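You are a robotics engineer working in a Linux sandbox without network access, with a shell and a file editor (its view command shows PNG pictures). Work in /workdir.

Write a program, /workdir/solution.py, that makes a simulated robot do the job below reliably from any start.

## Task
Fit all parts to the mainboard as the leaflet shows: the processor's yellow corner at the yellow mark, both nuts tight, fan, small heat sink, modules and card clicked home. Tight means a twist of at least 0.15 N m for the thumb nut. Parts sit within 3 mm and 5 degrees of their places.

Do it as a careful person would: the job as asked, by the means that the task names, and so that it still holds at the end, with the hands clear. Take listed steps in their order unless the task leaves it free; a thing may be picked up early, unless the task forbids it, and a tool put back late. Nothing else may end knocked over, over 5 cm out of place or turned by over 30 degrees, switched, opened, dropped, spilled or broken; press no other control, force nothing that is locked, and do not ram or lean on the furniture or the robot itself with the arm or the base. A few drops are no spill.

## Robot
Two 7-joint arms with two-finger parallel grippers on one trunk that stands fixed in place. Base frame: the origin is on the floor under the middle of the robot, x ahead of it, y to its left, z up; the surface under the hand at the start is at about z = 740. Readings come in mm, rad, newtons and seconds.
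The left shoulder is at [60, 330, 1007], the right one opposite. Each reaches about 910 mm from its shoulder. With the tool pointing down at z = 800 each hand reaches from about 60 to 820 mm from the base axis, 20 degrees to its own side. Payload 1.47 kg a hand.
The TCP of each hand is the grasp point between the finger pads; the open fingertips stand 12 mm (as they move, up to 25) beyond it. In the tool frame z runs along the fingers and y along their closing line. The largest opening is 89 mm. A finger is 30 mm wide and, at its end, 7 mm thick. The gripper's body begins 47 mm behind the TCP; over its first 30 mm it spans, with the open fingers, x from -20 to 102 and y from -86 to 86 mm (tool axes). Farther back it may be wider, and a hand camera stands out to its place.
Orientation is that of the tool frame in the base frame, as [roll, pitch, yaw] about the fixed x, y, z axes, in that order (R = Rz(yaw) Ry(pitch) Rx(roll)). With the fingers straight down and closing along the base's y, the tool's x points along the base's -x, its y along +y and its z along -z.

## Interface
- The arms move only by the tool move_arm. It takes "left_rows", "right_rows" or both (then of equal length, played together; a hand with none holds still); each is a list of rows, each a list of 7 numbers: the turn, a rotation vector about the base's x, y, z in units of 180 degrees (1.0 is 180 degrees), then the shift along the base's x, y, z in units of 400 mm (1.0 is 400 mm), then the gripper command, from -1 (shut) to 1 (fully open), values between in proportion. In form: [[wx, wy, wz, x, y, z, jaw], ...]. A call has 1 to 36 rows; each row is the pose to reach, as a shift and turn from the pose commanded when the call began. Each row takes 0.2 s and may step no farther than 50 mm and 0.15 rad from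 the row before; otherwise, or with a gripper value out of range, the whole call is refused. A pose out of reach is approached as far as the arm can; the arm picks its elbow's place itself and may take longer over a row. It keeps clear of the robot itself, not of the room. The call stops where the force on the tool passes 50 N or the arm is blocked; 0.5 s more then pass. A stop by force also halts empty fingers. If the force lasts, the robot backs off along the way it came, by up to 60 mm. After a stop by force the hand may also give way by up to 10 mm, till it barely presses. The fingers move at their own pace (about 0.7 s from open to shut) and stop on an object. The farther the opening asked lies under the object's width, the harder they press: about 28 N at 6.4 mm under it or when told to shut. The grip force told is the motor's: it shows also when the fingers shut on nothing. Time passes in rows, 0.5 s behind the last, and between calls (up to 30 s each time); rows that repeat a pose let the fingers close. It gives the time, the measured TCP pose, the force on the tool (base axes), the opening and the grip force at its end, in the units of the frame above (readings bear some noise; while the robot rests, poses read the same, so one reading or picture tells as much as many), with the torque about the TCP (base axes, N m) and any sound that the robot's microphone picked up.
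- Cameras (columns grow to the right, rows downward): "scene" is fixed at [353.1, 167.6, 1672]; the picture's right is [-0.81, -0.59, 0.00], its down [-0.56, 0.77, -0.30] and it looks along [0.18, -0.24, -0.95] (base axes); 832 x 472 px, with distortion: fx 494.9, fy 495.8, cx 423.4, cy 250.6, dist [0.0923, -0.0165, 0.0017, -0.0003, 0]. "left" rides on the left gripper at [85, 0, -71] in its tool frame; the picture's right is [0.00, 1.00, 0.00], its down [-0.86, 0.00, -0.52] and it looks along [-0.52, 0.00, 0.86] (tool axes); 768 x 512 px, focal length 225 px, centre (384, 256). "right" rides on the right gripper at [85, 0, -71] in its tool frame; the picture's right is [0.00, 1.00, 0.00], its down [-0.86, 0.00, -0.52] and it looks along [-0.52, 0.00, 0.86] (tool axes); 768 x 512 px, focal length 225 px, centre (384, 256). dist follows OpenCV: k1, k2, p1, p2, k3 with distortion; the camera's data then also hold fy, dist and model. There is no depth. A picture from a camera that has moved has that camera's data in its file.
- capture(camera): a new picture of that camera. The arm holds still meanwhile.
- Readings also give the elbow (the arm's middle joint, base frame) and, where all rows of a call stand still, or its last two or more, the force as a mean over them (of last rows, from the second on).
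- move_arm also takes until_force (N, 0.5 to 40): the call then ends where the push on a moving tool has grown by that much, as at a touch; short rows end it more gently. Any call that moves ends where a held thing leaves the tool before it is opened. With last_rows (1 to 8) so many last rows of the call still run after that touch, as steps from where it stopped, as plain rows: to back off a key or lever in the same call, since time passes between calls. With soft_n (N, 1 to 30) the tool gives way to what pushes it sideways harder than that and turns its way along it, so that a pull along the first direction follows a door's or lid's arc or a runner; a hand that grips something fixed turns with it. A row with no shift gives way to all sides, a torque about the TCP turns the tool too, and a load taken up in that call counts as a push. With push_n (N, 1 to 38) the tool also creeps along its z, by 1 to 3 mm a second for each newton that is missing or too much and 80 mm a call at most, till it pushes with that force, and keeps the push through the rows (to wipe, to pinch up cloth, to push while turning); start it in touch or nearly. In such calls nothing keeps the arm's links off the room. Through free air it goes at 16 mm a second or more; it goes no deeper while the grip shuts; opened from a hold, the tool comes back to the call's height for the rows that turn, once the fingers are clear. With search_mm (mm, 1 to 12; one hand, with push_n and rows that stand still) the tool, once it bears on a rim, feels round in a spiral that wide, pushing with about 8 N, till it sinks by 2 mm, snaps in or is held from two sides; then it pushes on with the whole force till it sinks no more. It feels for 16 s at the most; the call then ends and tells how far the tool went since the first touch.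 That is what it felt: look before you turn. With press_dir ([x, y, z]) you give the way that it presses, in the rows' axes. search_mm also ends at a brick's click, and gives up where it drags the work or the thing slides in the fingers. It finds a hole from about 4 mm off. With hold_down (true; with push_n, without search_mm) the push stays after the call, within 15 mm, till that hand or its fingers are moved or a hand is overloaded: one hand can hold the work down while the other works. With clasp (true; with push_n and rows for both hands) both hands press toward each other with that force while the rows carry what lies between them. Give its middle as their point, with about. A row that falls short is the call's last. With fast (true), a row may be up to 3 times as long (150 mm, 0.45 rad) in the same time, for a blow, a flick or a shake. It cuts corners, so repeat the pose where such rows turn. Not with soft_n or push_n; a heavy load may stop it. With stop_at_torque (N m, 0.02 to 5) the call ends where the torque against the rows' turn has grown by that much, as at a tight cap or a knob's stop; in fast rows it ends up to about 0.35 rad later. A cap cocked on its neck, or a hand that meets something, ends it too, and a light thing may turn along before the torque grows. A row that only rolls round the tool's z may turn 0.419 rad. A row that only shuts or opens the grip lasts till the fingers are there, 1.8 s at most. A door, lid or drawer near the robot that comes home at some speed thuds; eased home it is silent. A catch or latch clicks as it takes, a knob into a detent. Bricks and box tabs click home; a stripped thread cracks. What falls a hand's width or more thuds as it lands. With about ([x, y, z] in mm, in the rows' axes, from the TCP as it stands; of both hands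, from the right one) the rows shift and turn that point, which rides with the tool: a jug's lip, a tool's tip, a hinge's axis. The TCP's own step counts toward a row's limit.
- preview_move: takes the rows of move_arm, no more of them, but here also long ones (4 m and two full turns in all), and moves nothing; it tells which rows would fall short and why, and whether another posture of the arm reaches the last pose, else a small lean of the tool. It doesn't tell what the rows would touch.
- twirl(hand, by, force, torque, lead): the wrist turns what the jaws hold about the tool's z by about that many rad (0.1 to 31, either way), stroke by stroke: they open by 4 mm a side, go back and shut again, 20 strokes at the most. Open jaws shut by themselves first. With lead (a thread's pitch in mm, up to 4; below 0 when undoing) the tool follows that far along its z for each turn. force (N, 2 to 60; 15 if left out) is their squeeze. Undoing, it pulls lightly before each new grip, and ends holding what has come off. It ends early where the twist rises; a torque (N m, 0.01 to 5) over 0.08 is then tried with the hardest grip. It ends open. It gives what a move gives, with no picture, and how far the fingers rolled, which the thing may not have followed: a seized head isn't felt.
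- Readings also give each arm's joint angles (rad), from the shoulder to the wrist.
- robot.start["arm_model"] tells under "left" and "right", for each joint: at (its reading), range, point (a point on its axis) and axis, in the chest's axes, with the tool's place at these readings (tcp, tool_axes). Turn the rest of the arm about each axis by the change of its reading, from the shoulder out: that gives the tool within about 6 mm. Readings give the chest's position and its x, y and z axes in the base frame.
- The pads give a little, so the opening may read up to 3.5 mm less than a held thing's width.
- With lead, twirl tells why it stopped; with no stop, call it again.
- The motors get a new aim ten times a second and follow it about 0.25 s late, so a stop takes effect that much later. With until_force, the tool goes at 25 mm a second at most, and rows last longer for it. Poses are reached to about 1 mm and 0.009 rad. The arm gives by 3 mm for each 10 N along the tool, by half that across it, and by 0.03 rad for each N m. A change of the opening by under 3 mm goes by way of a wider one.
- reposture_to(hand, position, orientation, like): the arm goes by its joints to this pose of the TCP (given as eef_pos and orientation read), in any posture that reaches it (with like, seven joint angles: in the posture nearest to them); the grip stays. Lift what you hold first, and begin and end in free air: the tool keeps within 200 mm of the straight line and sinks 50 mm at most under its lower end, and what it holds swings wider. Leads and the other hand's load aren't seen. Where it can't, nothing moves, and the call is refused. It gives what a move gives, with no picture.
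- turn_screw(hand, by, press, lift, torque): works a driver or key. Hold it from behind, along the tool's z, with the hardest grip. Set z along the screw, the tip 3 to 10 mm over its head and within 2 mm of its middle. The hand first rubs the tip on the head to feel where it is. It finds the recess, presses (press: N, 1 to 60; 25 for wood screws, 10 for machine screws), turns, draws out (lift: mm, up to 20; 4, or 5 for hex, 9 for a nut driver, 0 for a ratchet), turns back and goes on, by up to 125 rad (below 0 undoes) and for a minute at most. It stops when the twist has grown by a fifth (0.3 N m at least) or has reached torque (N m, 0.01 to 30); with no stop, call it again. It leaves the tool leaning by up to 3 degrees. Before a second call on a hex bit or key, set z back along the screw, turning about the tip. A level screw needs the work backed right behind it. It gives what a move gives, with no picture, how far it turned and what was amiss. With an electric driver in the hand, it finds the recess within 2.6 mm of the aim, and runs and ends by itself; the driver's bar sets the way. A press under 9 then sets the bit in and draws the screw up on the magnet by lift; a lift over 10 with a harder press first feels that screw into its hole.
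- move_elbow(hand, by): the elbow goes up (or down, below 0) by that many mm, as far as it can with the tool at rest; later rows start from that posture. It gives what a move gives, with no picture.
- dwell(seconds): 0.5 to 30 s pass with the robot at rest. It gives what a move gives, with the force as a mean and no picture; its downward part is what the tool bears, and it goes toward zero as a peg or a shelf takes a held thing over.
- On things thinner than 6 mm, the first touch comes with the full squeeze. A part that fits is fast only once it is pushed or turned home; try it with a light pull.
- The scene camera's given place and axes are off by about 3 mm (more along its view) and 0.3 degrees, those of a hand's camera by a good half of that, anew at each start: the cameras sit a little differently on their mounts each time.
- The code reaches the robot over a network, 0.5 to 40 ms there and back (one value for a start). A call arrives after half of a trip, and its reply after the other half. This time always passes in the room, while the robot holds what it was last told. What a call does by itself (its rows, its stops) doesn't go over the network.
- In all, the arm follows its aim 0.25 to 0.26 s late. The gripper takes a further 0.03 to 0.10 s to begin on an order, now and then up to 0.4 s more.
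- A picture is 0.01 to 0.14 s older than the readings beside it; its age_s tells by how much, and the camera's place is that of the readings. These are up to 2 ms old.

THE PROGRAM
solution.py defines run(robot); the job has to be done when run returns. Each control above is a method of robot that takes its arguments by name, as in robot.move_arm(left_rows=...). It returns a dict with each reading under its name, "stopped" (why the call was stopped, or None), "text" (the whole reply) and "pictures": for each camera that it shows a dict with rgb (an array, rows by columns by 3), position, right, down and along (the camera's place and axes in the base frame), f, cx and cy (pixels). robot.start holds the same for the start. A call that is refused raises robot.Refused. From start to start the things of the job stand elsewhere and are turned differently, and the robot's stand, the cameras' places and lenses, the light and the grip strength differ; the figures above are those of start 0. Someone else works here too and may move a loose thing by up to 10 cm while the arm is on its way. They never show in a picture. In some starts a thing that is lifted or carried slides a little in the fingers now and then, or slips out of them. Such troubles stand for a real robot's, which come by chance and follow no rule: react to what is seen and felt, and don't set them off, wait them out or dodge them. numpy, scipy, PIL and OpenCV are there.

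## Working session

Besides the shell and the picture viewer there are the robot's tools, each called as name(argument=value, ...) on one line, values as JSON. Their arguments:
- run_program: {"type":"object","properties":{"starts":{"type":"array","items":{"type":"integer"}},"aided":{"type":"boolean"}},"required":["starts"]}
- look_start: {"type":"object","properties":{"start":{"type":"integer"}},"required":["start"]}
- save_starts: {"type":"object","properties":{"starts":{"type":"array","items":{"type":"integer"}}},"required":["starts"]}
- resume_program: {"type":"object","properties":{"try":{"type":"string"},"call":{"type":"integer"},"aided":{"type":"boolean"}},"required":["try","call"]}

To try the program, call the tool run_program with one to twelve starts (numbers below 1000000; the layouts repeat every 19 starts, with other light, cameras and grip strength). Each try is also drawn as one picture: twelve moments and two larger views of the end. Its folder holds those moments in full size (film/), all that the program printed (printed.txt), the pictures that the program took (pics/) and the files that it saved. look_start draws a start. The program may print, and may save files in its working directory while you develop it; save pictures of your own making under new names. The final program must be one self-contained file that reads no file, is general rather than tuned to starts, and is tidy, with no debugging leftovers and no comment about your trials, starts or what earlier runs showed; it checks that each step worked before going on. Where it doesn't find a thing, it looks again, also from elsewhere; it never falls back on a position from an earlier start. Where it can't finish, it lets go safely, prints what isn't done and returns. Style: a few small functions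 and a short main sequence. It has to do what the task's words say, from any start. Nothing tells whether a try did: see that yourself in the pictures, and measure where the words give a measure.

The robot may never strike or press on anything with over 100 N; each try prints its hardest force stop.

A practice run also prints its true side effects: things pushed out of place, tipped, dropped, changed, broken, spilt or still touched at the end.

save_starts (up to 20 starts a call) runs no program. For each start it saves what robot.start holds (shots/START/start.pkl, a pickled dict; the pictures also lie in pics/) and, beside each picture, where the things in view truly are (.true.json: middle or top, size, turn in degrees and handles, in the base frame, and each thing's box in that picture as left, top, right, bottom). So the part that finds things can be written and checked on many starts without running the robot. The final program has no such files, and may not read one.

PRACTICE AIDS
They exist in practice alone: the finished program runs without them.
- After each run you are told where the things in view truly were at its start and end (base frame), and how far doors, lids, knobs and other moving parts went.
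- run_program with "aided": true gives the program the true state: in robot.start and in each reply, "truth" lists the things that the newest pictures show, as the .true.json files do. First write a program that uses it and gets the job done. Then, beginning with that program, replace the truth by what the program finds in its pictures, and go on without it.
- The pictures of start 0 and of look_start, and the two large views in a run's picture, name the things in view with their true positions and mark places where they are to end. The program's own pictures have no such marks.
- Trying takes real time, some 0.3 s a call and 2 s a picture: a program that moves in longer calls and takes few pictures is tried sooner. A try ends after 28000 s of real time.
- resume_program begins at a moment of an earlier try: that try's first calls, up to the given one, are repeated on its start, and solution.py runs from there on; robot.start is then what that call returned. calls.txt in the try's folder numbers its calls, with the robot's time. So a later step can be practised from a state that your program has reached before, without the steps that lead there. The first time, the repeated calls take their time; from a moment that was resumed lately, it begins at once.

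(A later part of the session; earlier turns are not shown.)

```bash
cd /workdir; ls; ls runs src dev; cat src/a_head.py; cat dev/lib1.py
```

```text
dev
pics
runs
shots
solution.py
src
start0
dev:
ba.py
geo.py
lib0.py
lib1.py
measure.py
mont.py

runs:
002_start2
003_start2
004_start2
005_start2

src:
a_head.py
b_shape.py
d_fit.py
"""Assembles the mainboard kit in the order of its leaflet.

Every thing is described by a few convex solids.  The hand cameras find a thing
by matching its top view, then by fitting its edges.  Each part is picked up,
measured in the fingers, pressed home by force and checked before the next.
Lengths are in mm, angles in degrees unless said otherwise.
"""
import itertools
import math

import cv2
import numpy as np
from scipy.spatial.transform import Rotation

TABLE_Z = 740.0


class Trouble(Exception):
    """A step did not work."""


# ---------------------------------------------------------------- poses

def pose(x=0.0, y=0.0, z=0.0, yaw=0.0, pitch=0.0, roll=0.0):
    frame = np.eye(4)
    frame[:3, :3] = Rotation.from_euler("xyz", [roll, pitch, yaw], degrees=True).as_matrix()
    frame[:3, 3] = x, y, z
    return frame


def nudge(step):
    """The pose of a small shift (3 values) and rotation vector (3 values)."""
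    frame = np.eye(4)
    frame[:3, :3] = cv2.Rodrigues(np.radians(step[3:6]))[0]
    frame[:3, 3] = step[:3]
    return frame


def gap(a, b):
    """Shift and rotation vector from pose a to pose b, in a's axes."""
    between = inv(a) @ b
    return np.r_[between[:3, 3], Rotation.from_matrix(between[:3, :3]).as_rotvec(degrees=True)]


def moved(frame, points):
    return np.asarray(points, float) @ frame[:3, :3].T + frame[:3, 3]


def raised(frame, height):
    return pose(z=height) @ frame


def yaw_of(frame):
    return math.degrees(math.atan2(-frame[0, 1], frame[1, 1]))


def unit(vectors):
    return vectors / np.maximum(np.linalg.norm(vectors, axis=-1, keepdims=True), 1e-9)


inv, norm = np.linalg.inv, np.linalg.norm


import pickle
np.set_printoptions(precision=2,suppress=True,linewidth=170)
DOWN=np.diag([-1.,1.,-1.,1.])
def tip(w): return 12+55*math.sqrt(1-((w-18.07)/110)**2)-42.04
SKIP=('time','left_','right_','chest','left j','right j')
class Arm:
    def __init__(s,robot,name):
        s.r=robot; s.n=name; s.read(robot.start); s.jaw=1.0 if robot.start[name+'_finger_force']<5 else -1.0
        if s.jaw>0: s.jaw=min(1.0,s.w/44.5-1)
    def read(s,rep):
        s.rep=rep; T=np.eye(4); T[:3,:3]=Rotation.from_euler('xyz',rep[s.n+'_orientation']).as_matrix(); T[:3,3]=rep[s.n+'_eef_pos']; s.T=T
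        s.f=np.array(rep[s.n+'_ft_force']); s.w=rep[s.n+'_gripper_width']; s.q=rep[s.n+'_joint angles']
    def log(s,tag,T=None):
        rep=s.rep; extra=[l for l in rep['text'].split('\n') if not l.startswith(SKIP)]
        e='' if T is None else f"err {s.T[:3,3]-T[:3,3]} {gap(T,s.T)[3:]}"
        print(f"{rep['time']:.1f} {s.n[0]} {tag} at {s.T[:3,3]} {e} f {s.f} tq {rep[s.n+'_torque']} w {s.w} g {rep[s.n+'_finger_force']} q7 {s.q[6]}",extra or '')
    def rows(s,T,step,hold):
        d=T[:3,3]-s.T[:3,3]; w=Rotation.from_matrix(T[:3,:3]@s.T[:3,:3].T).as_rotvec()
        n=max(1,int(math.ceil(max(norm(d)/step,norm(w)/0.14))))
        rows=[[*(w*(i+1)/n/np.pi),*(d*(i+1)/n/400),s.jaw] for i in range(n)]
        return [[float(x) for x in r] for r in rows+[rows[-1]]*hold]
    def go(s,T,width=None,step=40,hold=0,tag='go',**kw):
        if width is not None: s.jaw=float(np.clip(width/44.5-1,-1,1))
        s.read(s.r.move_arm(**{s.n+'_rows':s.rows(T,step,hold)[:36]},**kw))
        if tag: s.log(tag,T)
    def still(s,n=1,width=None,tag='still',**kw):
        if width is not None: s.jaw=float(np.clip(width/44.5-1,-1,1))
        s.read(s.r.move_arm(**{s.n+'_rows':[[0,0,0,0,0,0,s.jaw]]*n},**kw)); s.log(tag)
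    def dz(s,d,step=2,tag='dz',hold=0,**kw):
        n=max(1,math.ceil(abs(d)/step)); rows=[[0,0,0,0,0,d*(i+1)/n/400,s.jaw] for i in range(n)]
        s.read(s.r.move_arm(**{s.n+'_rows':rows+[rows[-1]]*hold},**kw)); s.log(tag)
    def servo(s,T,n=4,tag='servo'):
        for i in range(n):
            g=gap(T,s.T)
            if norm(g[:3])<0.25 and norm(g[3:])<0.15: break
            s.go(T,hold=1,tag=tag)
    def over(s,T,h=880,width=None):
        a=s.T.copy(); a[2,3]=max(h,a[2,3]); s.go(a,tag='')
        b=T.copy(); b[2,3]=h
        sg=-1 if s.n=='right' else 1
        y0=(sg*yaw_of(s.T)+45)%360; y1=(sg*yaw_of(T)+45)%360
        if abs(y1-y0)>150:
            m=pose(*(a[:3,3]+b[:3,3])/2,sg*((y0+y1)/2-45))@DOWN; s.go(m,width=width,tag='')
        s.go(b,width=width,tag='over')
    def snap(s,name):
        cap=s.r.capture(camera=s.n); pickle.dump((s.rep,cap),open(name+'.pkl','wb'))
        if 'truth' in cap:
            th=cap['truth']['things'] if isinstance(cap['truth'],dict) else cap['truth']
            print('   truth',name,[(t['name'],t['centre'],t.get('yaw'),t.get('tilt')) for t in th if abs(t['centre'][0]-s.T[0,3])<60 and abs(t['centre'][1]-s.T[1,3])<60])
    def pick(s,G,w,name,op=12):
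        s.over(G,width=w+op); s.go(raised(G,35),tag=''); s.servo(raised(G,20),tag=''); s.go(G,step=5,until_force=6,tag='down'); s.servo(G,2)
        s.still(1,0,'grip'); s.snap(name+'_grip'); s.dz(20,4,'lift'); s.dz(50,25,'lift',hold=2); s.snap(name+'_held')
B=pose(564.87,-24.99,740,-95.31); PH=pose(465.29,-194.93,740,-94.92); CH=pose(509.6,141.1,740,-90.44)
def grip(z,w,yaw=0,x=0,y=0): return pose(x,y,z+tip(w),yaw)@DOWN
def stroke(A,ang,dz=0,tag='stroke',**kw):
    n=math.ceil(abs(ang)/kw.pop('per',0.41)); z=A.T[:3,2]; rows=[]
    for i in range(n):
        a=ang*(i+1)/n; v=Rotation.from_rotvec(z*a).as_rotvec()
        rows.append([float(x) for x in [*(v/np.pi),0,0,dz*(i+1)/n/400,A.jaw]])
    A.read(A.r.move_arm(**{A.n+'_rows':rows},**kw)); A.log(tag)
```

```bash
cd /workdir; cat src/b_shape.py; cat src/d_fit.py
```

```text
# ---------------------------------------------------------------- shapes

GREY, WHITE, STEEL = (165, 165, 160), (230, 225, 210), (210, 210, 205)
BLACK, DARK, PITCH = (52, 52, 52), (70, 70, 70), (18, 18, 18)
GREEN, YELLOW, BRASS, BROWN = (35, 105, 50), (235, 185, 50), (170, 125, 40), (135, 70, 40)
RED, ORANGE, BLUE, NAVY = (215, 50, 45), (220, 110, 35), (50, 95, 190), (25, 50, 115)


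def prism(outline, low, high, colour, standing=False):
    """A convex outline (anticlockwise) drawn out along z, or along y if standing."""
    outline = np.array(outline, float)
    n = len(outline)
    corners = np.vstack([np.c_[outline, np.full(n, low)], np.c_[outline, np.full(n, high)]])
    sides = unit(np.roll(outline, -1, 0) - outline)
    normals = np.vstack([np.c_[sides[:, 1], -sides[:, 0], np.zeros(n)], [0, 0, -1], [0, 0, 1]])
    if standing:
        corners, normals = corners[:, [0, 2, 1]], normals[:, [0, 2, 1]]
    ring = [(i, (i + 1) % n) for i in range(n)]
    edges = ring + [(i + n, j + n) for i, j in ring] + [(i, i + n) for i in range(n)]
    return corners, normals, np.array(edges), colour


def box(x, y, half_x, half_y, low, high, colour, bevel=0.0):
    signs = [(1, -1), (1, 1), (-1, 1), (-1, -1)]
    outline = [(x + a * half_x, y + b * half_y) for a, b in signs]
    if bevel:
        outline = [(x + a * (half_x - bevel * cut), y + b * (half_y - bevel * (1 - cut)))
                   for a, b in signs for cut in ((1, 0) if a * b < 0 else (0, 1))]
    return prism(outline, low, high, colour)


def disc(x, y, radius, low, high, colour, sides=12, standing=False):
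    angles = np.arange(sides) * 2 * np.pi / sides
    radius *= 3 / (1 + 2 * math.cos(math.pi / sides))
    return prism(np.c_[x + radius * np.cos(angles), y + radius * np.sin(angles)], low, high, colour, standing)


class Shape:
    """Coloured convex solids in a thing's own frame, whose origin is under its middle."""

    def __init__(self, solids):
        corners, normals, edges, colours = zip(*solids)
        self.solids = list(solids)
        self.corners = np.vstack(corners)
        self.normals = np.vstack(normals)
        self.offsets = np.hstack([(c @ n.T).max(0) for c, n in zip(corners, normals)])
        firsts = np.cumsum([0] + [len(c) for c in corners])
        self.edges = np.vstack([e + first for e, first in zip(edges, firsts)])
        counts = [len(n) for n in normals]
        self.first_face = np.cumsum([0] + counts[:-1])
        self.owner = np.repeat(np.arange(len(counts)), counts)
        self.colours = np.array(colours, float)[self.owner]
        self.low, self.high = self.corners.min(0), self.corners.max(0)

    def cast(self, frame, origin, rays):
        """Range and shaded colour of what each ray meets first."""
        origin, rays = moved(inv(frame), origin), rays @ frame[:3, :3]
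        ranges, colours = np.full(len(rays), np.inf), np.zeros((len(rays), 3))
        walls = (np.array([self.low, self.high])[:, None] - origin) / (rays + 1e-12)
        near = np.flatnonzero(walls.min(0).max(1) <= walls.max(0).min(1))
        for some in np.array_split(near, len(near) // 2000 + 1):
            slope = (rays[some] @ self.normals.T + 1e-9).astype(np.float32)
            reach = (self.offsets - self.normals @ origin).astype(np.float32) / slope
            enter = np.where(slope < 0, reach, -np.inf)
            first = np.maximum.reduceat(enter, self.first_face, 1)
            last = np.minimum.reduceat(np.where(slope > 0, reach, np.inf), self.first_face, 1)
            first[(first > last) | (first < 0)] = np.inf
            face = np.where(self.owner == first.argmin(1)[:, None], enter, -np.inf).argmax(1)
            light = 0.6 + 0.4 * np.clip(self.normals[face] @ frame[2, :3], 0, 1)
            ranges[some], colours[some] = first.min(1), self.colours[face] * light[:, None]
        return ranges, colours


def render(scene, origin, rays):
    """Range and colour along rays through a scene, a list of (shape, pose)."""
    ranges, colours = np.full(len(rays), np.inf), np.tile(np.array(GREY, float), (len(rays), 1))
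    for shape, frame in scene:
        new_ranges, new_colours = shape.cast(frame, origin, rays)
        nearer = new_ranges < ranges
        ranges[nearer], colours[nearer] = new_ranges[nearer], new_colours[nearer]
    return ranges, colours


# ---------------------------------------------------------------- seeing

OPPONENT = np.array([[1 / 3, 1 / 3, 1 / 3], [1, -1, 0], [0.5, 0.5, -1]])
CLAW = (255, 0, 255)


def finger_shape(width):
    """What the fingers, their links and the gripper's body hide, in the tool frame."""
    tip = 12.5 + 13 * math.sqrt(max(0.0, 1 - (width / 89) ** 2))
    solids = [box(-5, 0, 42, 90, -140, -47, CLAW)]
    for side in (-1, 1):
        solids += [box(0, side * (width / 2 + 5), 16.5, 5.5, tip - 60, tip, CLAW),
                   box(0, side * (width / 2 + 30), 20, 28, -80, tip - 32, CLAW)]
    return Shape(solids)


class View:
    """One picture, with its camera's pose and what the gripper hides of it."""

    def __init__(self, picture, mount, hidden):
        self.image = picture["rgb"].astype(np.float32)
        self.told = np.eye(4)
        axes = np.array([picture["right"], picture["down"], picture["along"]]).T
        self.told[:3, :3] = Rotation.from_matrix(axes).as_matrix()
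        self.told[:3, 3] = picture["position"]
        self.camera = self.told @ mount
        self.focal, self.centre = picture["f"], np.array([picture["cx"], picture["cy"]]) - 0.5
        self.hidden = hidden

    def project(self, points, camera=None):
        local = moved(inv(self.camera if camera is None else camera), points)
        return self.focal * local[..., :2] / np.maximum(local[..., 2:], 1.0) + self.centre

    def rays(self, pixels):
        flat = (pixels - self.centre) / self.focal
        return unit(np.c_[flat, np.ones(len(flat))]) @ self.camera[:3, :3].T

    def inside(self, pixels):
        return ((pixels > 6) & (pixels < np.array(self.image.shape[1::-1]) - 7)).all(-1)

    def sample(self, pixels):
        return cv2.remap(self.image, pixels.astype(np.float32), None, cv2.INTER_LINEAR)


def visible_edges(shape, frame, view, others, limit=500):
    """Points on the shape's edges where the view should show a clear change of colour."""
    ends = shape.corners[shape.edges]
    seen = view.project(moved(frame, ends))
    lengths = np.minimum(norm(seen[:, 1] - seen[:, 0], axis=1), 600)
    counts = np.round(lengths / max(3.0, lengths.sum() / (6 * limit))).astype(int)
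    edge = np.repeat(np.arange(len(ends)), counts)
    share = (np.arange(len(edge)) - np.repeat(np.cumsum(counts) - counts, counts) + 0.5) / counts[edge]
    points = ends[edge, 0] + share[:, None] * (ends[edge, 1] - ends[edge, 0])
    placed = moved(frame, points)
    pixels = view.project(placed)
    across = unit(seen[edge, 1] - seen[edge, 0]) @ [[0, 1], [-1, 0]]
    scene, eye = [(shape, frame)] + others + view.hidden, view.camera[:3, 3]
    keep = view.inside(pixels)
    keep[keep] = render(scene, eye, view.rays(pixels[keep]))[0] > norm(placed[keep] - eye, axis=1) - 0.4
    points, pixels, across, edge = points[keep], pixels[keep], across[keep], edge[keep]
    a, b, c, d = (render(scene, eye, view.rays(pixels + s * across))[1] for s in (-1.6, -0.2, 0.2, 1.6))
    change, wide = (c - b) @ OPPONENT.T, (d - a) @ OPPONENT.T
    keep = (norm(change, axis=1) > 22) & (norm(wide - change, axis=1) < 0.5 * norm(change, axis=1))
    keep &= (a[:, 1] > 0) & (d[:, 1] > 0)
    return points[keep], across[keep], change[keep], edge[keep]


def edge_offsets(view, pixels, across, change, reach):
    """How far along `across` each expected change really lies (px), and whether it was found."""
    steps = np.arange(-reach - 1.5, reach + 1.6, 0.5)
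    line = pixels[:, None] + steps[:, None] * across[:, None]
    along = across[:, None] @ [[0, 1], [-1, 0]]
    profile = sum(view.sample(line + s * along) for s in (-1, 0, 1)) @ OPPONENT.T / 3
    slope = profile[:, 4:] - profile[:, :-4] + profile[:, 3:-1] - profile[:, 1:-3]
    match = np.maximum((slope * unit(change)[:, None]).sum(2), 0)
    match *= (match / (norm(slope, axis=2) + 1e-6)) ** 2
    steps, rows = steps[2:-2], np.arange(len(pixels))
    peaks = (match[:, 1:-1] >= match[:, :-2]) & (match[:, 1:-1] > match[:, 2:])
    worth = np.minimum(match[:, 1:-1], 1.2 * norm(change, axis=1)[:, None]) * peaks
    best = (worth / (1 + (steps[1:-1] / reach) ** 2)).argmax(1) + 1
    before, top, after = match[rows, best - 1], match[rows, best], match[rows, best + 1]
    offset = steps[best] + 0.25 * (after - before) / np.maximum(2 * top - before - after, 1e-6)
    return offset, peaks[rows, best - 1] & (top > np.maximum(8, 0.18 * norm(change, axis=1)))


def settle(predict, edges, views, slack, reach):
    """Robust least squares: the small step that lays predict(step) on the pictures' edges."""
    step, start = np.zeros(len(slack)), predict(np.zeros(len(slack)))
    across = np.vstack([e[1] for e in edges])
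    found = [edge_offsets(view, p, e[1], e[2], reach) for view, p, e in zip(views, start, edges)]
    offset, good = (np.hstack(column) for column in zip(*found))
    start = np.vstack(start)
    slopes = np.array([((np.vstack(predict(d)) - start) * across).sum(1) / 0.05
                       for d in 0.05 * np.eye(len(slack))]).T
    for scale in np.geomspace(reach, max(0.4, reach / 6), 8):
        weight = good / (1 + ((offset - slopes @ step) / scale) ** 2) ** 2
        stiffness = slopes.T @ (slopes * weight[:, None]) + np.diag(2.0 / np.square(slack))
        step = np.linalg.solve(stiffness, slopes.T @ (weight * offset))
    return step, good & (abs(offset - slopes @ step) < 1.0)


ON_TABLE = (8, 8, 0.5, 0.001, 0.001, 8)


def fit(shape, frame, views, others=(), slack=ON_TABLE, reaches=(7, 4, 2.5, 2)):
    """The shape's pose refined on the views, and the share of its edges that they confirm."""
    score = 0.0
    for reach in reaches:
        edges = [visible_edges(shape, frame, view, list(others)) for view in views]
        used = [(view, e) for view, e in zip(views, edges) if len(e[0]) >= 8]
        if not used:
            return frame, 0.0
        step, agree = settle(lambda s: [v.project(moved(frame @ nudge(s), e[0])) for v, e in used],
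                             [e for _, e in used], [v for v, _ in used], slack, reach)
        frame, score = frame @ nudge(step), agree.mean()
    return frame, score
```

```bash
cd /workdir; cat dev/measure.py; cat dev/geo.py; cat dev/mont.py; cat /tmp/layouts.txt | head -60; cat /tmp/e4.py
```

```text
import sys,glob,pickle; sys.path.insert(0,'/workdir/dev')
for f in ['a_head','b_shape','d_fit']: exec(open(f'/workdir/src/{f}.py').read())
from PIL import Image
from geo import tile,gam
np.set_printoptions(precision=2,suppress=True,linewidth=150)
CAL={'right':np.array([0.978,-0.992,0.43,-0.184,-0.108,0.131]),'left':np.array([0.464,0.493,-0.024,0.114,0.139,0.001])}
for k in CAL: CAL[k][3:]*=0.573
CAL={'right':np.array([1.082,-0.719,-0.312,0.016,-0.034,0.063]),'left':np.array([0.76,0.16,-0.346,0.072,-0.007,-0.008])}
NOM=np.eye(4); NOM[:3,:3]=Rotation.from_matrix(np.array([[0,1,0],[-.8552,0,-.5183],[-.5183,0,.8552]]).T).as_matrix(); NOM[:3,3]=85,0,-71
def tcp(rep,n):
    T=np.eye(4); T[:3,:3]=Rotation.from_euler('xyz',rep[n+'_orientation']).as_matrix(); T[:3,3]=rep[n+'_eef_pos']; return T
def load(pat,run='/workdir/runs/003_start2/'):
    out=[]
    for f in sorted(glob.glob(run+pat)):
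        rep,cap=pickle.load(open(f,'rb')); (n,p),=cap['pictures'].items()
        v=View(p,nudge(CAL[n]),[(finger_shape(rep[n+'_gripper_width']),tcp(rep,n))]); v.hand=n; v.name=f.split('/')[-1]; v.tcp=tcp(rep,n); v.told=v.tcp@NOM; v.camera=v.told@nudge(CAL[n]); out.append(v)
    return out
def overlay(shape,frame,v,others=(),size=500,pad=12):
    pts,ac,ch,_=visible_edges(shape,frame,v,list(others))
    px=v.project(moved(frame,shape.corners)); lo=np.clip(px.min(0)-pad,0,[767,511]); hi=np.clip(px.max(0)+pad,0,[767,511])
    s=size/max(max(hi-lo),20); M=np.array([[s,0,-lo[0]*s],[0,s,-lo[1]*s]])
    im=gam(np.clip(cv2.warpAffine(v.image,M,(size,size),flags=cv2.INTER_CUBIC),0,255),0.7)
    if len(pts):
        p=v.project(moved(frame,pts)); off,good=edge_offsets(v,p,ac,ch,2)
        for q,o,g in zip((p-lo)*s,off,good): cv2.circle(im,tuple(int(round(a)) for a in q),1,(0,255,255) if g and abs(o)<1 else (255,0,255),-1)
    return im
def tune(make,dims,frame,views,others=(),slack=(8,8,.001,.001,.001,8),reaches=(5,4,3,2.5,2,2),cams=False,fixed=()):
    keys=[k for k in dims if k not in fixed]; dims=dict(dims)
    for reach in reaches:
        sh=Shape(make(**dims)); E=[visible_edges(sh,frame,v,list(others)) for v in views]
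        U=[(v,e) for v,e in zip(views,E) if len(e[0])>8]
        sh_t=[]
        for v,e in U:
            a,b=sh.corners[sh.edges[e[3],0]],sh.corners[sh.edges[e[3],1]]; sh_t.append(norm(e[0]-a,axis=1)/norm(b-a,axis=1))
        n=len(keys)
        def predict(s):
            c=Shape(make(**{**dims,**{k:dims[k]+s[6+i] for i,k in enumerate(keys)}})).corners; out=[]
            for (v,e),t in zip(U,sh_t):
                a,b=c[sh.edges[e[3],0]],c[sh.edges[e[3],1]]
                cam=v.camera@nudge(s[6+n+6*(v.hand=='left'):][:6]) if cams else None
                out.append(v.project(moved(frame@nudge(s),a+t[:,None]*(b-a)),cam))
            return out
        step,agree=settle(predict,[e for v,e in U],[v for v,e in U],list(slack)+[1.5]*n+([1,1,1,.2,.2,.2]*2 if cams else []),reach)
        frame=frame@nudge(step)
        for i,k in enumerate(keys): dims[k]+=step[6+i]
        if cams:
            for v in views: v.camera=v.camera@nudge(step[6+n+6*(v.hand=='left'):][:6])
    print('pose',frame[:3,3],round(yaw_of(frame),2),gap(pose(*frame[:3,3],yaw_of(frame)),frame)[3:5],'agree',agree.mean().round(2),len(agree),{k:round(float(x),2) for k,x in dims.items()})
    return frame,dims

def near(V,P,r): return [v for v in V if norm(v.camera[:3,3]-P)<r and v.inside(v.project(np.array([P],float)))[0] and v.project(np.array(P,float))[1]<330]
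def ortho(V,frame,half,res,step=5,g=0.7):
    from geo import grid
    hx,hy=(half,half) if np.isscalar(half) else half
    X,Y=np.meshgrid(np.arange(-hx,hx,res)+res/2,hy-np.arange(0,2*hy,res)-res/2); P=moved(frame,np.stack([X,Y,0*X],-1)); S=[]
    for v in V:
        uv=v.project(P); im=v.sample(uv); im[~(v.inside(uv)&(uv[...,1]<300))]=np.nan; S.append(im)
    import warnings; warnings.simplefilter('ignore')
    return grid(gam(np.nan_to_num(np.nanmedian(S,0)),g),half,res,step)
import pickle,numpy as np,json,cv2
from PIL import Image
from scipy.spatial.transform import Rotation as Rot
def loadpic(png):
    p=json.load(open(png.replace('.png','.json')))
    p={k:(np.array(v,float) if isinstance(v,list) else v) for k,v in p.items()}
    p['rgb']=np.array(Image.open(png).convert('RGB')); return p
def ray(p,uv):
    x=np.array([(uv[0]-p['cx'])/p['f'],(uv[1]-p['cy'])/p.get('fy',p['f'])])
    if 'dist' in p:
        x=cv2.undistortPoints(x.reshape(1,1,2),np.eye(3),p['dist']).ravel()
    d=p['right']*x[0]+p['down']*x[1]+p['along']
    return p['position'],d/np.linalg.norm(d)
def tri(rs):
    A=sum(np.eye(3)-np.outer(d,d) for o,d in rs); b=sum((np.eye(3)-np.outer(d,d))@o for o,d in rs); return np.linalg.solve(A,b)
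def onz(p,uv,z):
    o,d=ray(p,uv); return o+d*(z-o[2])/d[2]
def proj(p,P):
    Q=(np.asarray(P,float)-p['position'])@np.array([p['right'],p['down'],p['along']]).T
    z=np.maximum(Q[...,2],1e-3); x=Q[...,0]/z; y=Q[...,1]/z
    if 'dist' in p:
        k1,k2,p1,p2,k3=p['dist']; r=x*x+y*y; s=1+k1*r+k2*r*r+k3*r**3
        x,y=x*s+2*p1*x*y+p2*(r+2*x*x),y*s+p1*(r+2*y*y)+2*p2*x*y
    return np.stack([x*p['f']+p['cx'],y*p.get('fy',p['f'])+p['cy']],-1)
def Rz(a): return Rot.from_euler('z',a,degrees=True).as_matrix()
def ortho(p,c,yaw,z,half,res):
    hx,hy=(half,half) if np.isscalar(half) else half
    xs=np.arange(-hx,hx,res)+res/2; ys=hy-np.arange(0,2*hy,res)-res/2
    X,Y=np.meshgrid(xs,ys); P=np.stack([X,Y,0*X],-1)@Rz(yaw).T+[c[0],c[1],z]
    uv=proj(p,P).astype(np.float32)
    return cv2.remap(p['rgb'],uv[...,0],uv[...,1],cv2.INTER_CUBIC),P,uv
def loadview(f):
    rep,cap=pickle.load(open(f,'rb')); (n,p),=cap['pictures'].items(); p=dict(p); p['hand']=n; p['cx']-=0.5; p['cy']-=0.5
    p['tp']=np.array(rep[n+'_eef_pos']); p['tR']=Rot.from_euler('xyz',rep[n+'_orientation']).as_matrix(); p['name']=f; return p
def corrected(p,x):
    A=np.array([p['right'],p['down'],p['along']]).T
    u,_,v=np.linalg.svd(A); A=u@v
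    q=dict(p); q['position']=p['position']+A@x[:3]; B=A@Rot.from_rotvec(x[3:6]/100).as_matrix()
    q['right'],q['down'],q['along']=B.T
    if len(x)>6: q['f']=p['f']+x[6]
    if len(x)>7: q['cx']=p['cx']+x[7]; q['cy']=p['cy']+x[8]
    return q
CAL={'right':np.array([0.978,-0.992,0.43,-0.184,-0.108,0.131]),'left':np.array([0.464,0.493,-0.024,0.114,0.139,0.001])}
import glob
def views(pat,run='runs/003_start2/'):
    V=[loadview(f) for f in sorted(glob.glob(run+pat))]
    return [corrected(v,CAL[v['hand']]) for v in V]
def grid(im,half,res,step=10,c=(0,0)):
    hx,hy=(half,half) if np.isscalar(half) else half
    im=np.ascontiguousarray(im); o=im.copy()
    for x in np.arange(np.ceil((c[0]-hx)/step)*step,c[0]+hx,step):
        u=int(round((x-c[0]+hx)/res-0.5)); cv2.line(o,(u,0),(u,im.shape[0]),(255,0,255),1); cv2.putText(im,'%g'%x,(u+2,12),0,0.4,(255,255,0),1);cv2.putText(o,'%g'%x,(u+2,12),0,0.4,(255,255,0),1)
    for y in np.arange(np.ceil((c[1]-hy)/step)*step,c[1]+hy,step):
        u=int(round((hy-y+c[1])/res-0.5)); cv2.line(o,(0,u),(im.shape[1],u),(255,0,255),1); cv2.putText(im,'%g'%y,(2,u-2),0,0.4,(255,255,0),1);cv2.putText(o,'%g'%y,(2,u-2),0,0.4,(255,255,0),1)
    return cv2.addWeighted(im,0.7,o,0.3,0)
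def visible(v,uv):
    u,w=uv[...,0],uv[...,1]
    return (u>2)&(u<765)&(w>2)&((w<290)|((abs(u-384)<75)&(w<420)))
def stack(V,c,yaw,z,half,res,mode='median'):
    S=[]
    for v in V:
        im,P,uv=ortho(v,c,yaw,z,half,res); im=im.astype(np.float32); im[~visible(v,uv)]=np.nan; S.append(im)
    import warnings; warnings.simplefilter('ignore')
    m=np.nanmedian(S,0) if mode=='median' else np.nanmean(S,0)
    return np.nan_to_num(m).astype(np.uint8)
def zoom(v,P,fov_mm,size=400,up=(0,0,1)):
    """virtual camera at v's position looking at P"""
    a=np.asarray(P,float)-v['position']; d=np.linalg.norm(a); a/=d
    r=np.cross(a,up); 
    if np.linalg.norm(r)<0.2: r=-v['right']+a*(a@v['right'])
    r/=np.linalg.norm(r); dn=np.cross(a,r)
    w,h=(size,size) if np.isscalar(size) else size
    q=dict(position=v['position'],right=r,down=dn,along=a,f=w*d/fov_mm,cx=w/2-.5,cy=h/2-.5)
    U,W=np.meshgrid(np.arange(w),np.arange(h))
    pts=v['position']+100*(a+r*((U-q['cx'])/q['f'])[...,None]+dn*((W-q['cy'])/q['f'])[...,None])
    uv=proj(v,pts).astype(np.float32); q['rgb']=cv2.remap(v['rgb'],uv[...,0],uv[...,1],cv2.INTER_CUBIC); return q
def tile(ims,cols,out='/tmp/m.png'):
    h=max(i.shape[0] for i in ims); w=max(i.shape[1] for i in ims)
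    W=np.zeros((h*((len(ims)+cols-1)//cols),w*cols,3),np.uint8)
    for k,i in enumerate(ims): W[h*(k//cols):h*(k//cols)+i.shape[0],w*(k%cols):w*(k%cols)+i.shape[1]]=i
    Image.fromarray(W).save(out)
def gam(im,g=0.6): return (255*(im/255.)**g).astype(np.uint8)
def world(c,yaw,P): return np.asarray(P,float)@Rz(yaw).T+np.array([c[0],c[1],740])
def best(V,P,n):
    V=[v for v in V if visible(v,proj(v,P))]
    return sorted(V,key=lambda v:(P-v['position'])@v['along'])[:n]
import sys
from PIL import Image
# usage: mont.py out cols scale crop(l,t,r,b|all) files...
out,cols,scale,crop=sys.argv[1],int(sys.argv[2]),float(sys.argv[3]),sys.argv[4]
rot='R' in crop; crop=crop.replace('R','')
ims=[]
for f in sys.argv[5:]:
    im=Image.open(f).convert('RGB')
    if crop!='all': im=im.crop(tuple(map(int,crop.split(','))))
    if rot: im=im.rotate(180)
    ims.append(im.resize((int(im.width*scale),int(im.height*scale)),Image.BICUBIC))
w=max(i.width for i in ims);h=max(i.height for i in ims)
W=Image.new('RGB',(w*cols,h*((len(ims)+cols-1)//cols)))
for k,i in enumerate(ims): W.paste(i,(w*(k%cols),h*(k//cols)))
W.save(out)
== 0 [492.9, 205.9, 995.6] [416.9, -200.9, 1055.6] [ 353.1  167.6 1672. ] 224.7 224.7 [-0.2, 0.1, 1007.0]
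    card holder [487.0, 154.0, 749.0] [100.0, 156.0, 19.0] -93.0 0 
    clock cell [484.0, -213.0, 758.0] [20.0, 3.0, 20.0] -73.0 0 
    flash module [536.0, -225.0, 767.0] [28.0, 7.0, 38.0] -73.0 0 
    large green button [568.0, 410.0, 755.0] [33.0, 33.0, 30.0] -90.0 0 
    large heat sink [653.0, -185.0, 755.0] [116.0, 52.0, 31.0] -75.0 0 
    large red button [508.0, 410.0, 755.0] [33.0, 33.0, 30.0] -90.0 0 
    mainboard [491.0, -30.0, 762.0] [180.0, 180.0, 45.0] 9.0 0 
    memory module [487.0, 153.0, 764.0] [133.0, 6.0, 32.0] -3.0 2 
    memory module [489.0, 188.0, 764.0] [133.0, 6.0, 32.0] -3.0 2 
    parts holder [484.0, -240.0, 751.0] [100.0, 156.0, 22.0] -73.0 0 
    processor [435.0, -230.0, 761.0] [40.0, 40.0, 7.0] -73.0 0 
    processor fan [725.0, 149.0, 747.0] [50.0, 50.0, 15.0] -12.0 0 
    small heat sink [664.0, 62.0, 749.0] [26.0, 26.0, 18.0] 154.0 0 
    thumb nut [443.0, -284.0, 764.0] [22.0, 22.0, 33.0] -73.0 0 
    thumb nut [487.0, -271.0, 764.0] [22.0, 22.0, 33.0] -73.0 0 
    video card [485.0, 115.0, 777.0] [92.0, 6.0, 58.0] -3.0 2 
== 1 [415.4, 204.1, 1073.3] [444.2, -129.2, 988.0] [ 416.3 -313.6 1689.9] 224.7 224.7 [-0.1, 0.1, 1007.0]
    blue lead [467.0, -373.0, 742.0] None None None {'corners': [[403.0, -346.0, 742.0], [397.0, -393.0, 742.0], [559.0, -412.0, 746.0], [559.0, -334.0, 746.0]], 'top_z': 746.0}
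    blue plug [590.0, -334.0, 746.0] [12.0, 12.0, 47.0] -90.0 90 
    card holder [522.0, 147.0, 749.0] [100.0, 156.0, 19.0] -85.0 0 
    clock cell [491.0, -192.0, 758.0] [20.0, 3.0, 20.0] -111.0 0 
    flash module [524.0, -233.0, 767.0] [28.0, 7.0, 38.0] -111.0 0 
    large heat sink [664.0, -225.0, 755.0] [116.0, 52.0, 31.0] -6.0 0 
    mainboard [541.0, -25.0, 762.0] [180.0, 180.0, 45.0] -87.0 0 
    memory module [519.0, 181.0, 764.0] [133.0, 6.0, 32.0] 5.0 2 
    memory module [522.0, 146.0, 764.0] [133.0, 6.0, 32.0] 5.0 2 
    parts holder [474.0, -214.0, 751.0] [100.0, 156.0, 22.0] -111.0 0 
    processor [442.0, -175.0, 761.0] [40.0, 40.0, 7.0] -111.0 0 
    processor fan [665.0, 201.0, 747.0] [50.0, 50.0, 15.0] -135.0 0 
    small heat sink [748.0, 7.0, 749.0] [26.0, 26.0, 18.0] 121.0 0 
    thumb nut [415.0, -223.0, 764.0] [22.0, 22.0, 33.0] -111.0 0 
    thumb nut [457.0, -239.0, 764.0] [22.0, 22.0, 33.0] -111.0 0 
    video card [526.0, 109.0, 777.0] [92.0, 6.0, 58.0] 5.0 2 
== 2 [445.6, 230.7, 1054.7] [429.2, -173.1, 1063.2] [ 395.7   74.1 1725. ] 224.7 224.7 [0.0, 0.0, 1006.8]
    card holder [510.0, 141.0, 749.0] [100.0, 156.0, 19.0] -90.0 0 
    clock cell [476.0, -170.0, 758.0] [20.0, 3.0, 20.0] -95.0 0 
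    flash module [519.0, -199.0, 767.0] [28.0, 7.0, 38.0] -95.0 0 
    large green button [568.0, 410.0, 755.0] [33.0, 33.0, 30.0] -90.0 0 
    large heat sink [636.0, -233.0, 755.0] [116.0, 52.0, 31.0] -84.0 0 
    large red button [508.0, 410.0, 755.0] [33.0, 33.0, 30.0] -90.0 0 
    mainboard [565.0, -25.0, 762.0] [180.0, 180.0, 45.0] -95.0 0 
    memory module [510.0, 141.0, 764.0] [133.0, 6.0, 32.0] 0.0 2 
    memory module [510.0, 176.0, 764.0] [133.0, 6.0, 32.0] 0.0 2 
    parts holder [465.0, -195.0, 751.0] [100.0, 156.0, 22.0] -95.0 0 
    processor [424.0, -167.0, 761.0] [40.0, 40.0, 7.0] -95.0 0 
    processor fan [717.0, 125.0, 747.0] [50.0, 50.0, 15.0] -82.0 0 
    small heat sink [637.0, 175.0, 749.0] [26.0, 26.0, 18.0] 163.0 0 
    thumb nut [411.0, -220.0, 764.0] [22.0, 22.0, 33.0] -95.0 0 
    thumb nut [457.0, -224.0, 764.0] [22.0, 22.0, 33.0] -95.0 0 
    video card [509.0, 103.0, 777.0] [92.0, 6.0, 58.0] 0.0 2 
== 3 [425.7, 181.6, 1048.9] [439.6, -246.7, 1073.4] [ 456.8   40.7 1740.4] 224.7 224.7 [0.1, -0.1, 1007.1]
    blue lead [518.0, -423.0, 742.0] None None None {'corners': [[453.0, -396.0, 742.0], [447.0, -443.0, 742.0], [609.0, -462.0, 746.0], [609.0, -384.0, 746.0]], 'top_z': 746.0}
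    card holder [534.0, 99.0, 749.0] [100.0, 156.0, 19.0] -98.0 0 
    clock cell [530.0, -252.0, 758.0] [20.0, 3.0, 20.0] -113.0 0 
    flash module [562.0, -294.0, 767.0] [28.0, 7.0, 38.0] -113.0 0 
    large heat sink [754.0, -252.0, 755.0] [116.0, 52.0, 31.0] 47.0 0 
    large red button [558.0, 360.0, 755.0] [33.0, 33.0, 30.0] -90.0 0 
    mainboard [622.0, -76.0, 762.0] [180.0, 180.0, 45.0] -96.0 0 
    memory module [534.0, 99.0, 764.0] [133.0, 6.0, 32.0] -8.0 2 
def run(robot):
    L=Arm(robot,'left'); R=Arm(robot,'right')
    R.still(1,32); stroke(R,-2.9,tag='back')
    done=False
    for k in range(9):
        R.still(1,0,'grip')
        try: stroke(R,5.2,0,stop_at_torque=0.2)
        except robot.Refused as e: print(e); break
        stop=R.rep['stopped']; R.still(3); R.snap(f'n{k}')
        if stop:
            for j in range(3): stroke(R,0.05,0); R.still(3)
            break
        R.still(1,32); stroke(R,-5.2,tag='back')
    R.still(1,32); R.dz(50,20)
    # accuracy
    T=pose(500,200,850,90)@DOWN; L.over(T); L.go(T,hold=1)
    def rel(d,n=1,hold=0,w=(0,0,0)):
        p0=L.T.copy(); q0=np.array(L.q)
        rows=[[*(np.array(w)*(i+1)/n/180),*(np.array(d)*(i+1)/n/400),1.0] for i in range(n)]; rows=[[float(x) for x in r] for r in rows]
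        L.read(robot.move_arm(left_rows=rows+[rows[-1]]*hold)); rel.c+=d
        print(d,n,'err',L.T[:3,3]-rel.c,gap(T,L.T)[3:],'dq',np.round((np.array(L.q)-q0)*1000).astype(int))
    rel.c=T[:3,3].copy()
    for k in range(3): rel((0,0,10),2); rel((0,0,-10),2)
    for k in range(6): rel((0,0,-1))
    for k in range(4): rel((0,0,-3),3)
    for k in range(6): rel((0.3,0,0))
    for k in range(4): rel((0,0.3,0))
    for k in range(3): rel((0,0,0.02))
    for k in range(3): rel((0,0,-3),10)
    for k in range(3): rel((0,0,-3),1,4)
```

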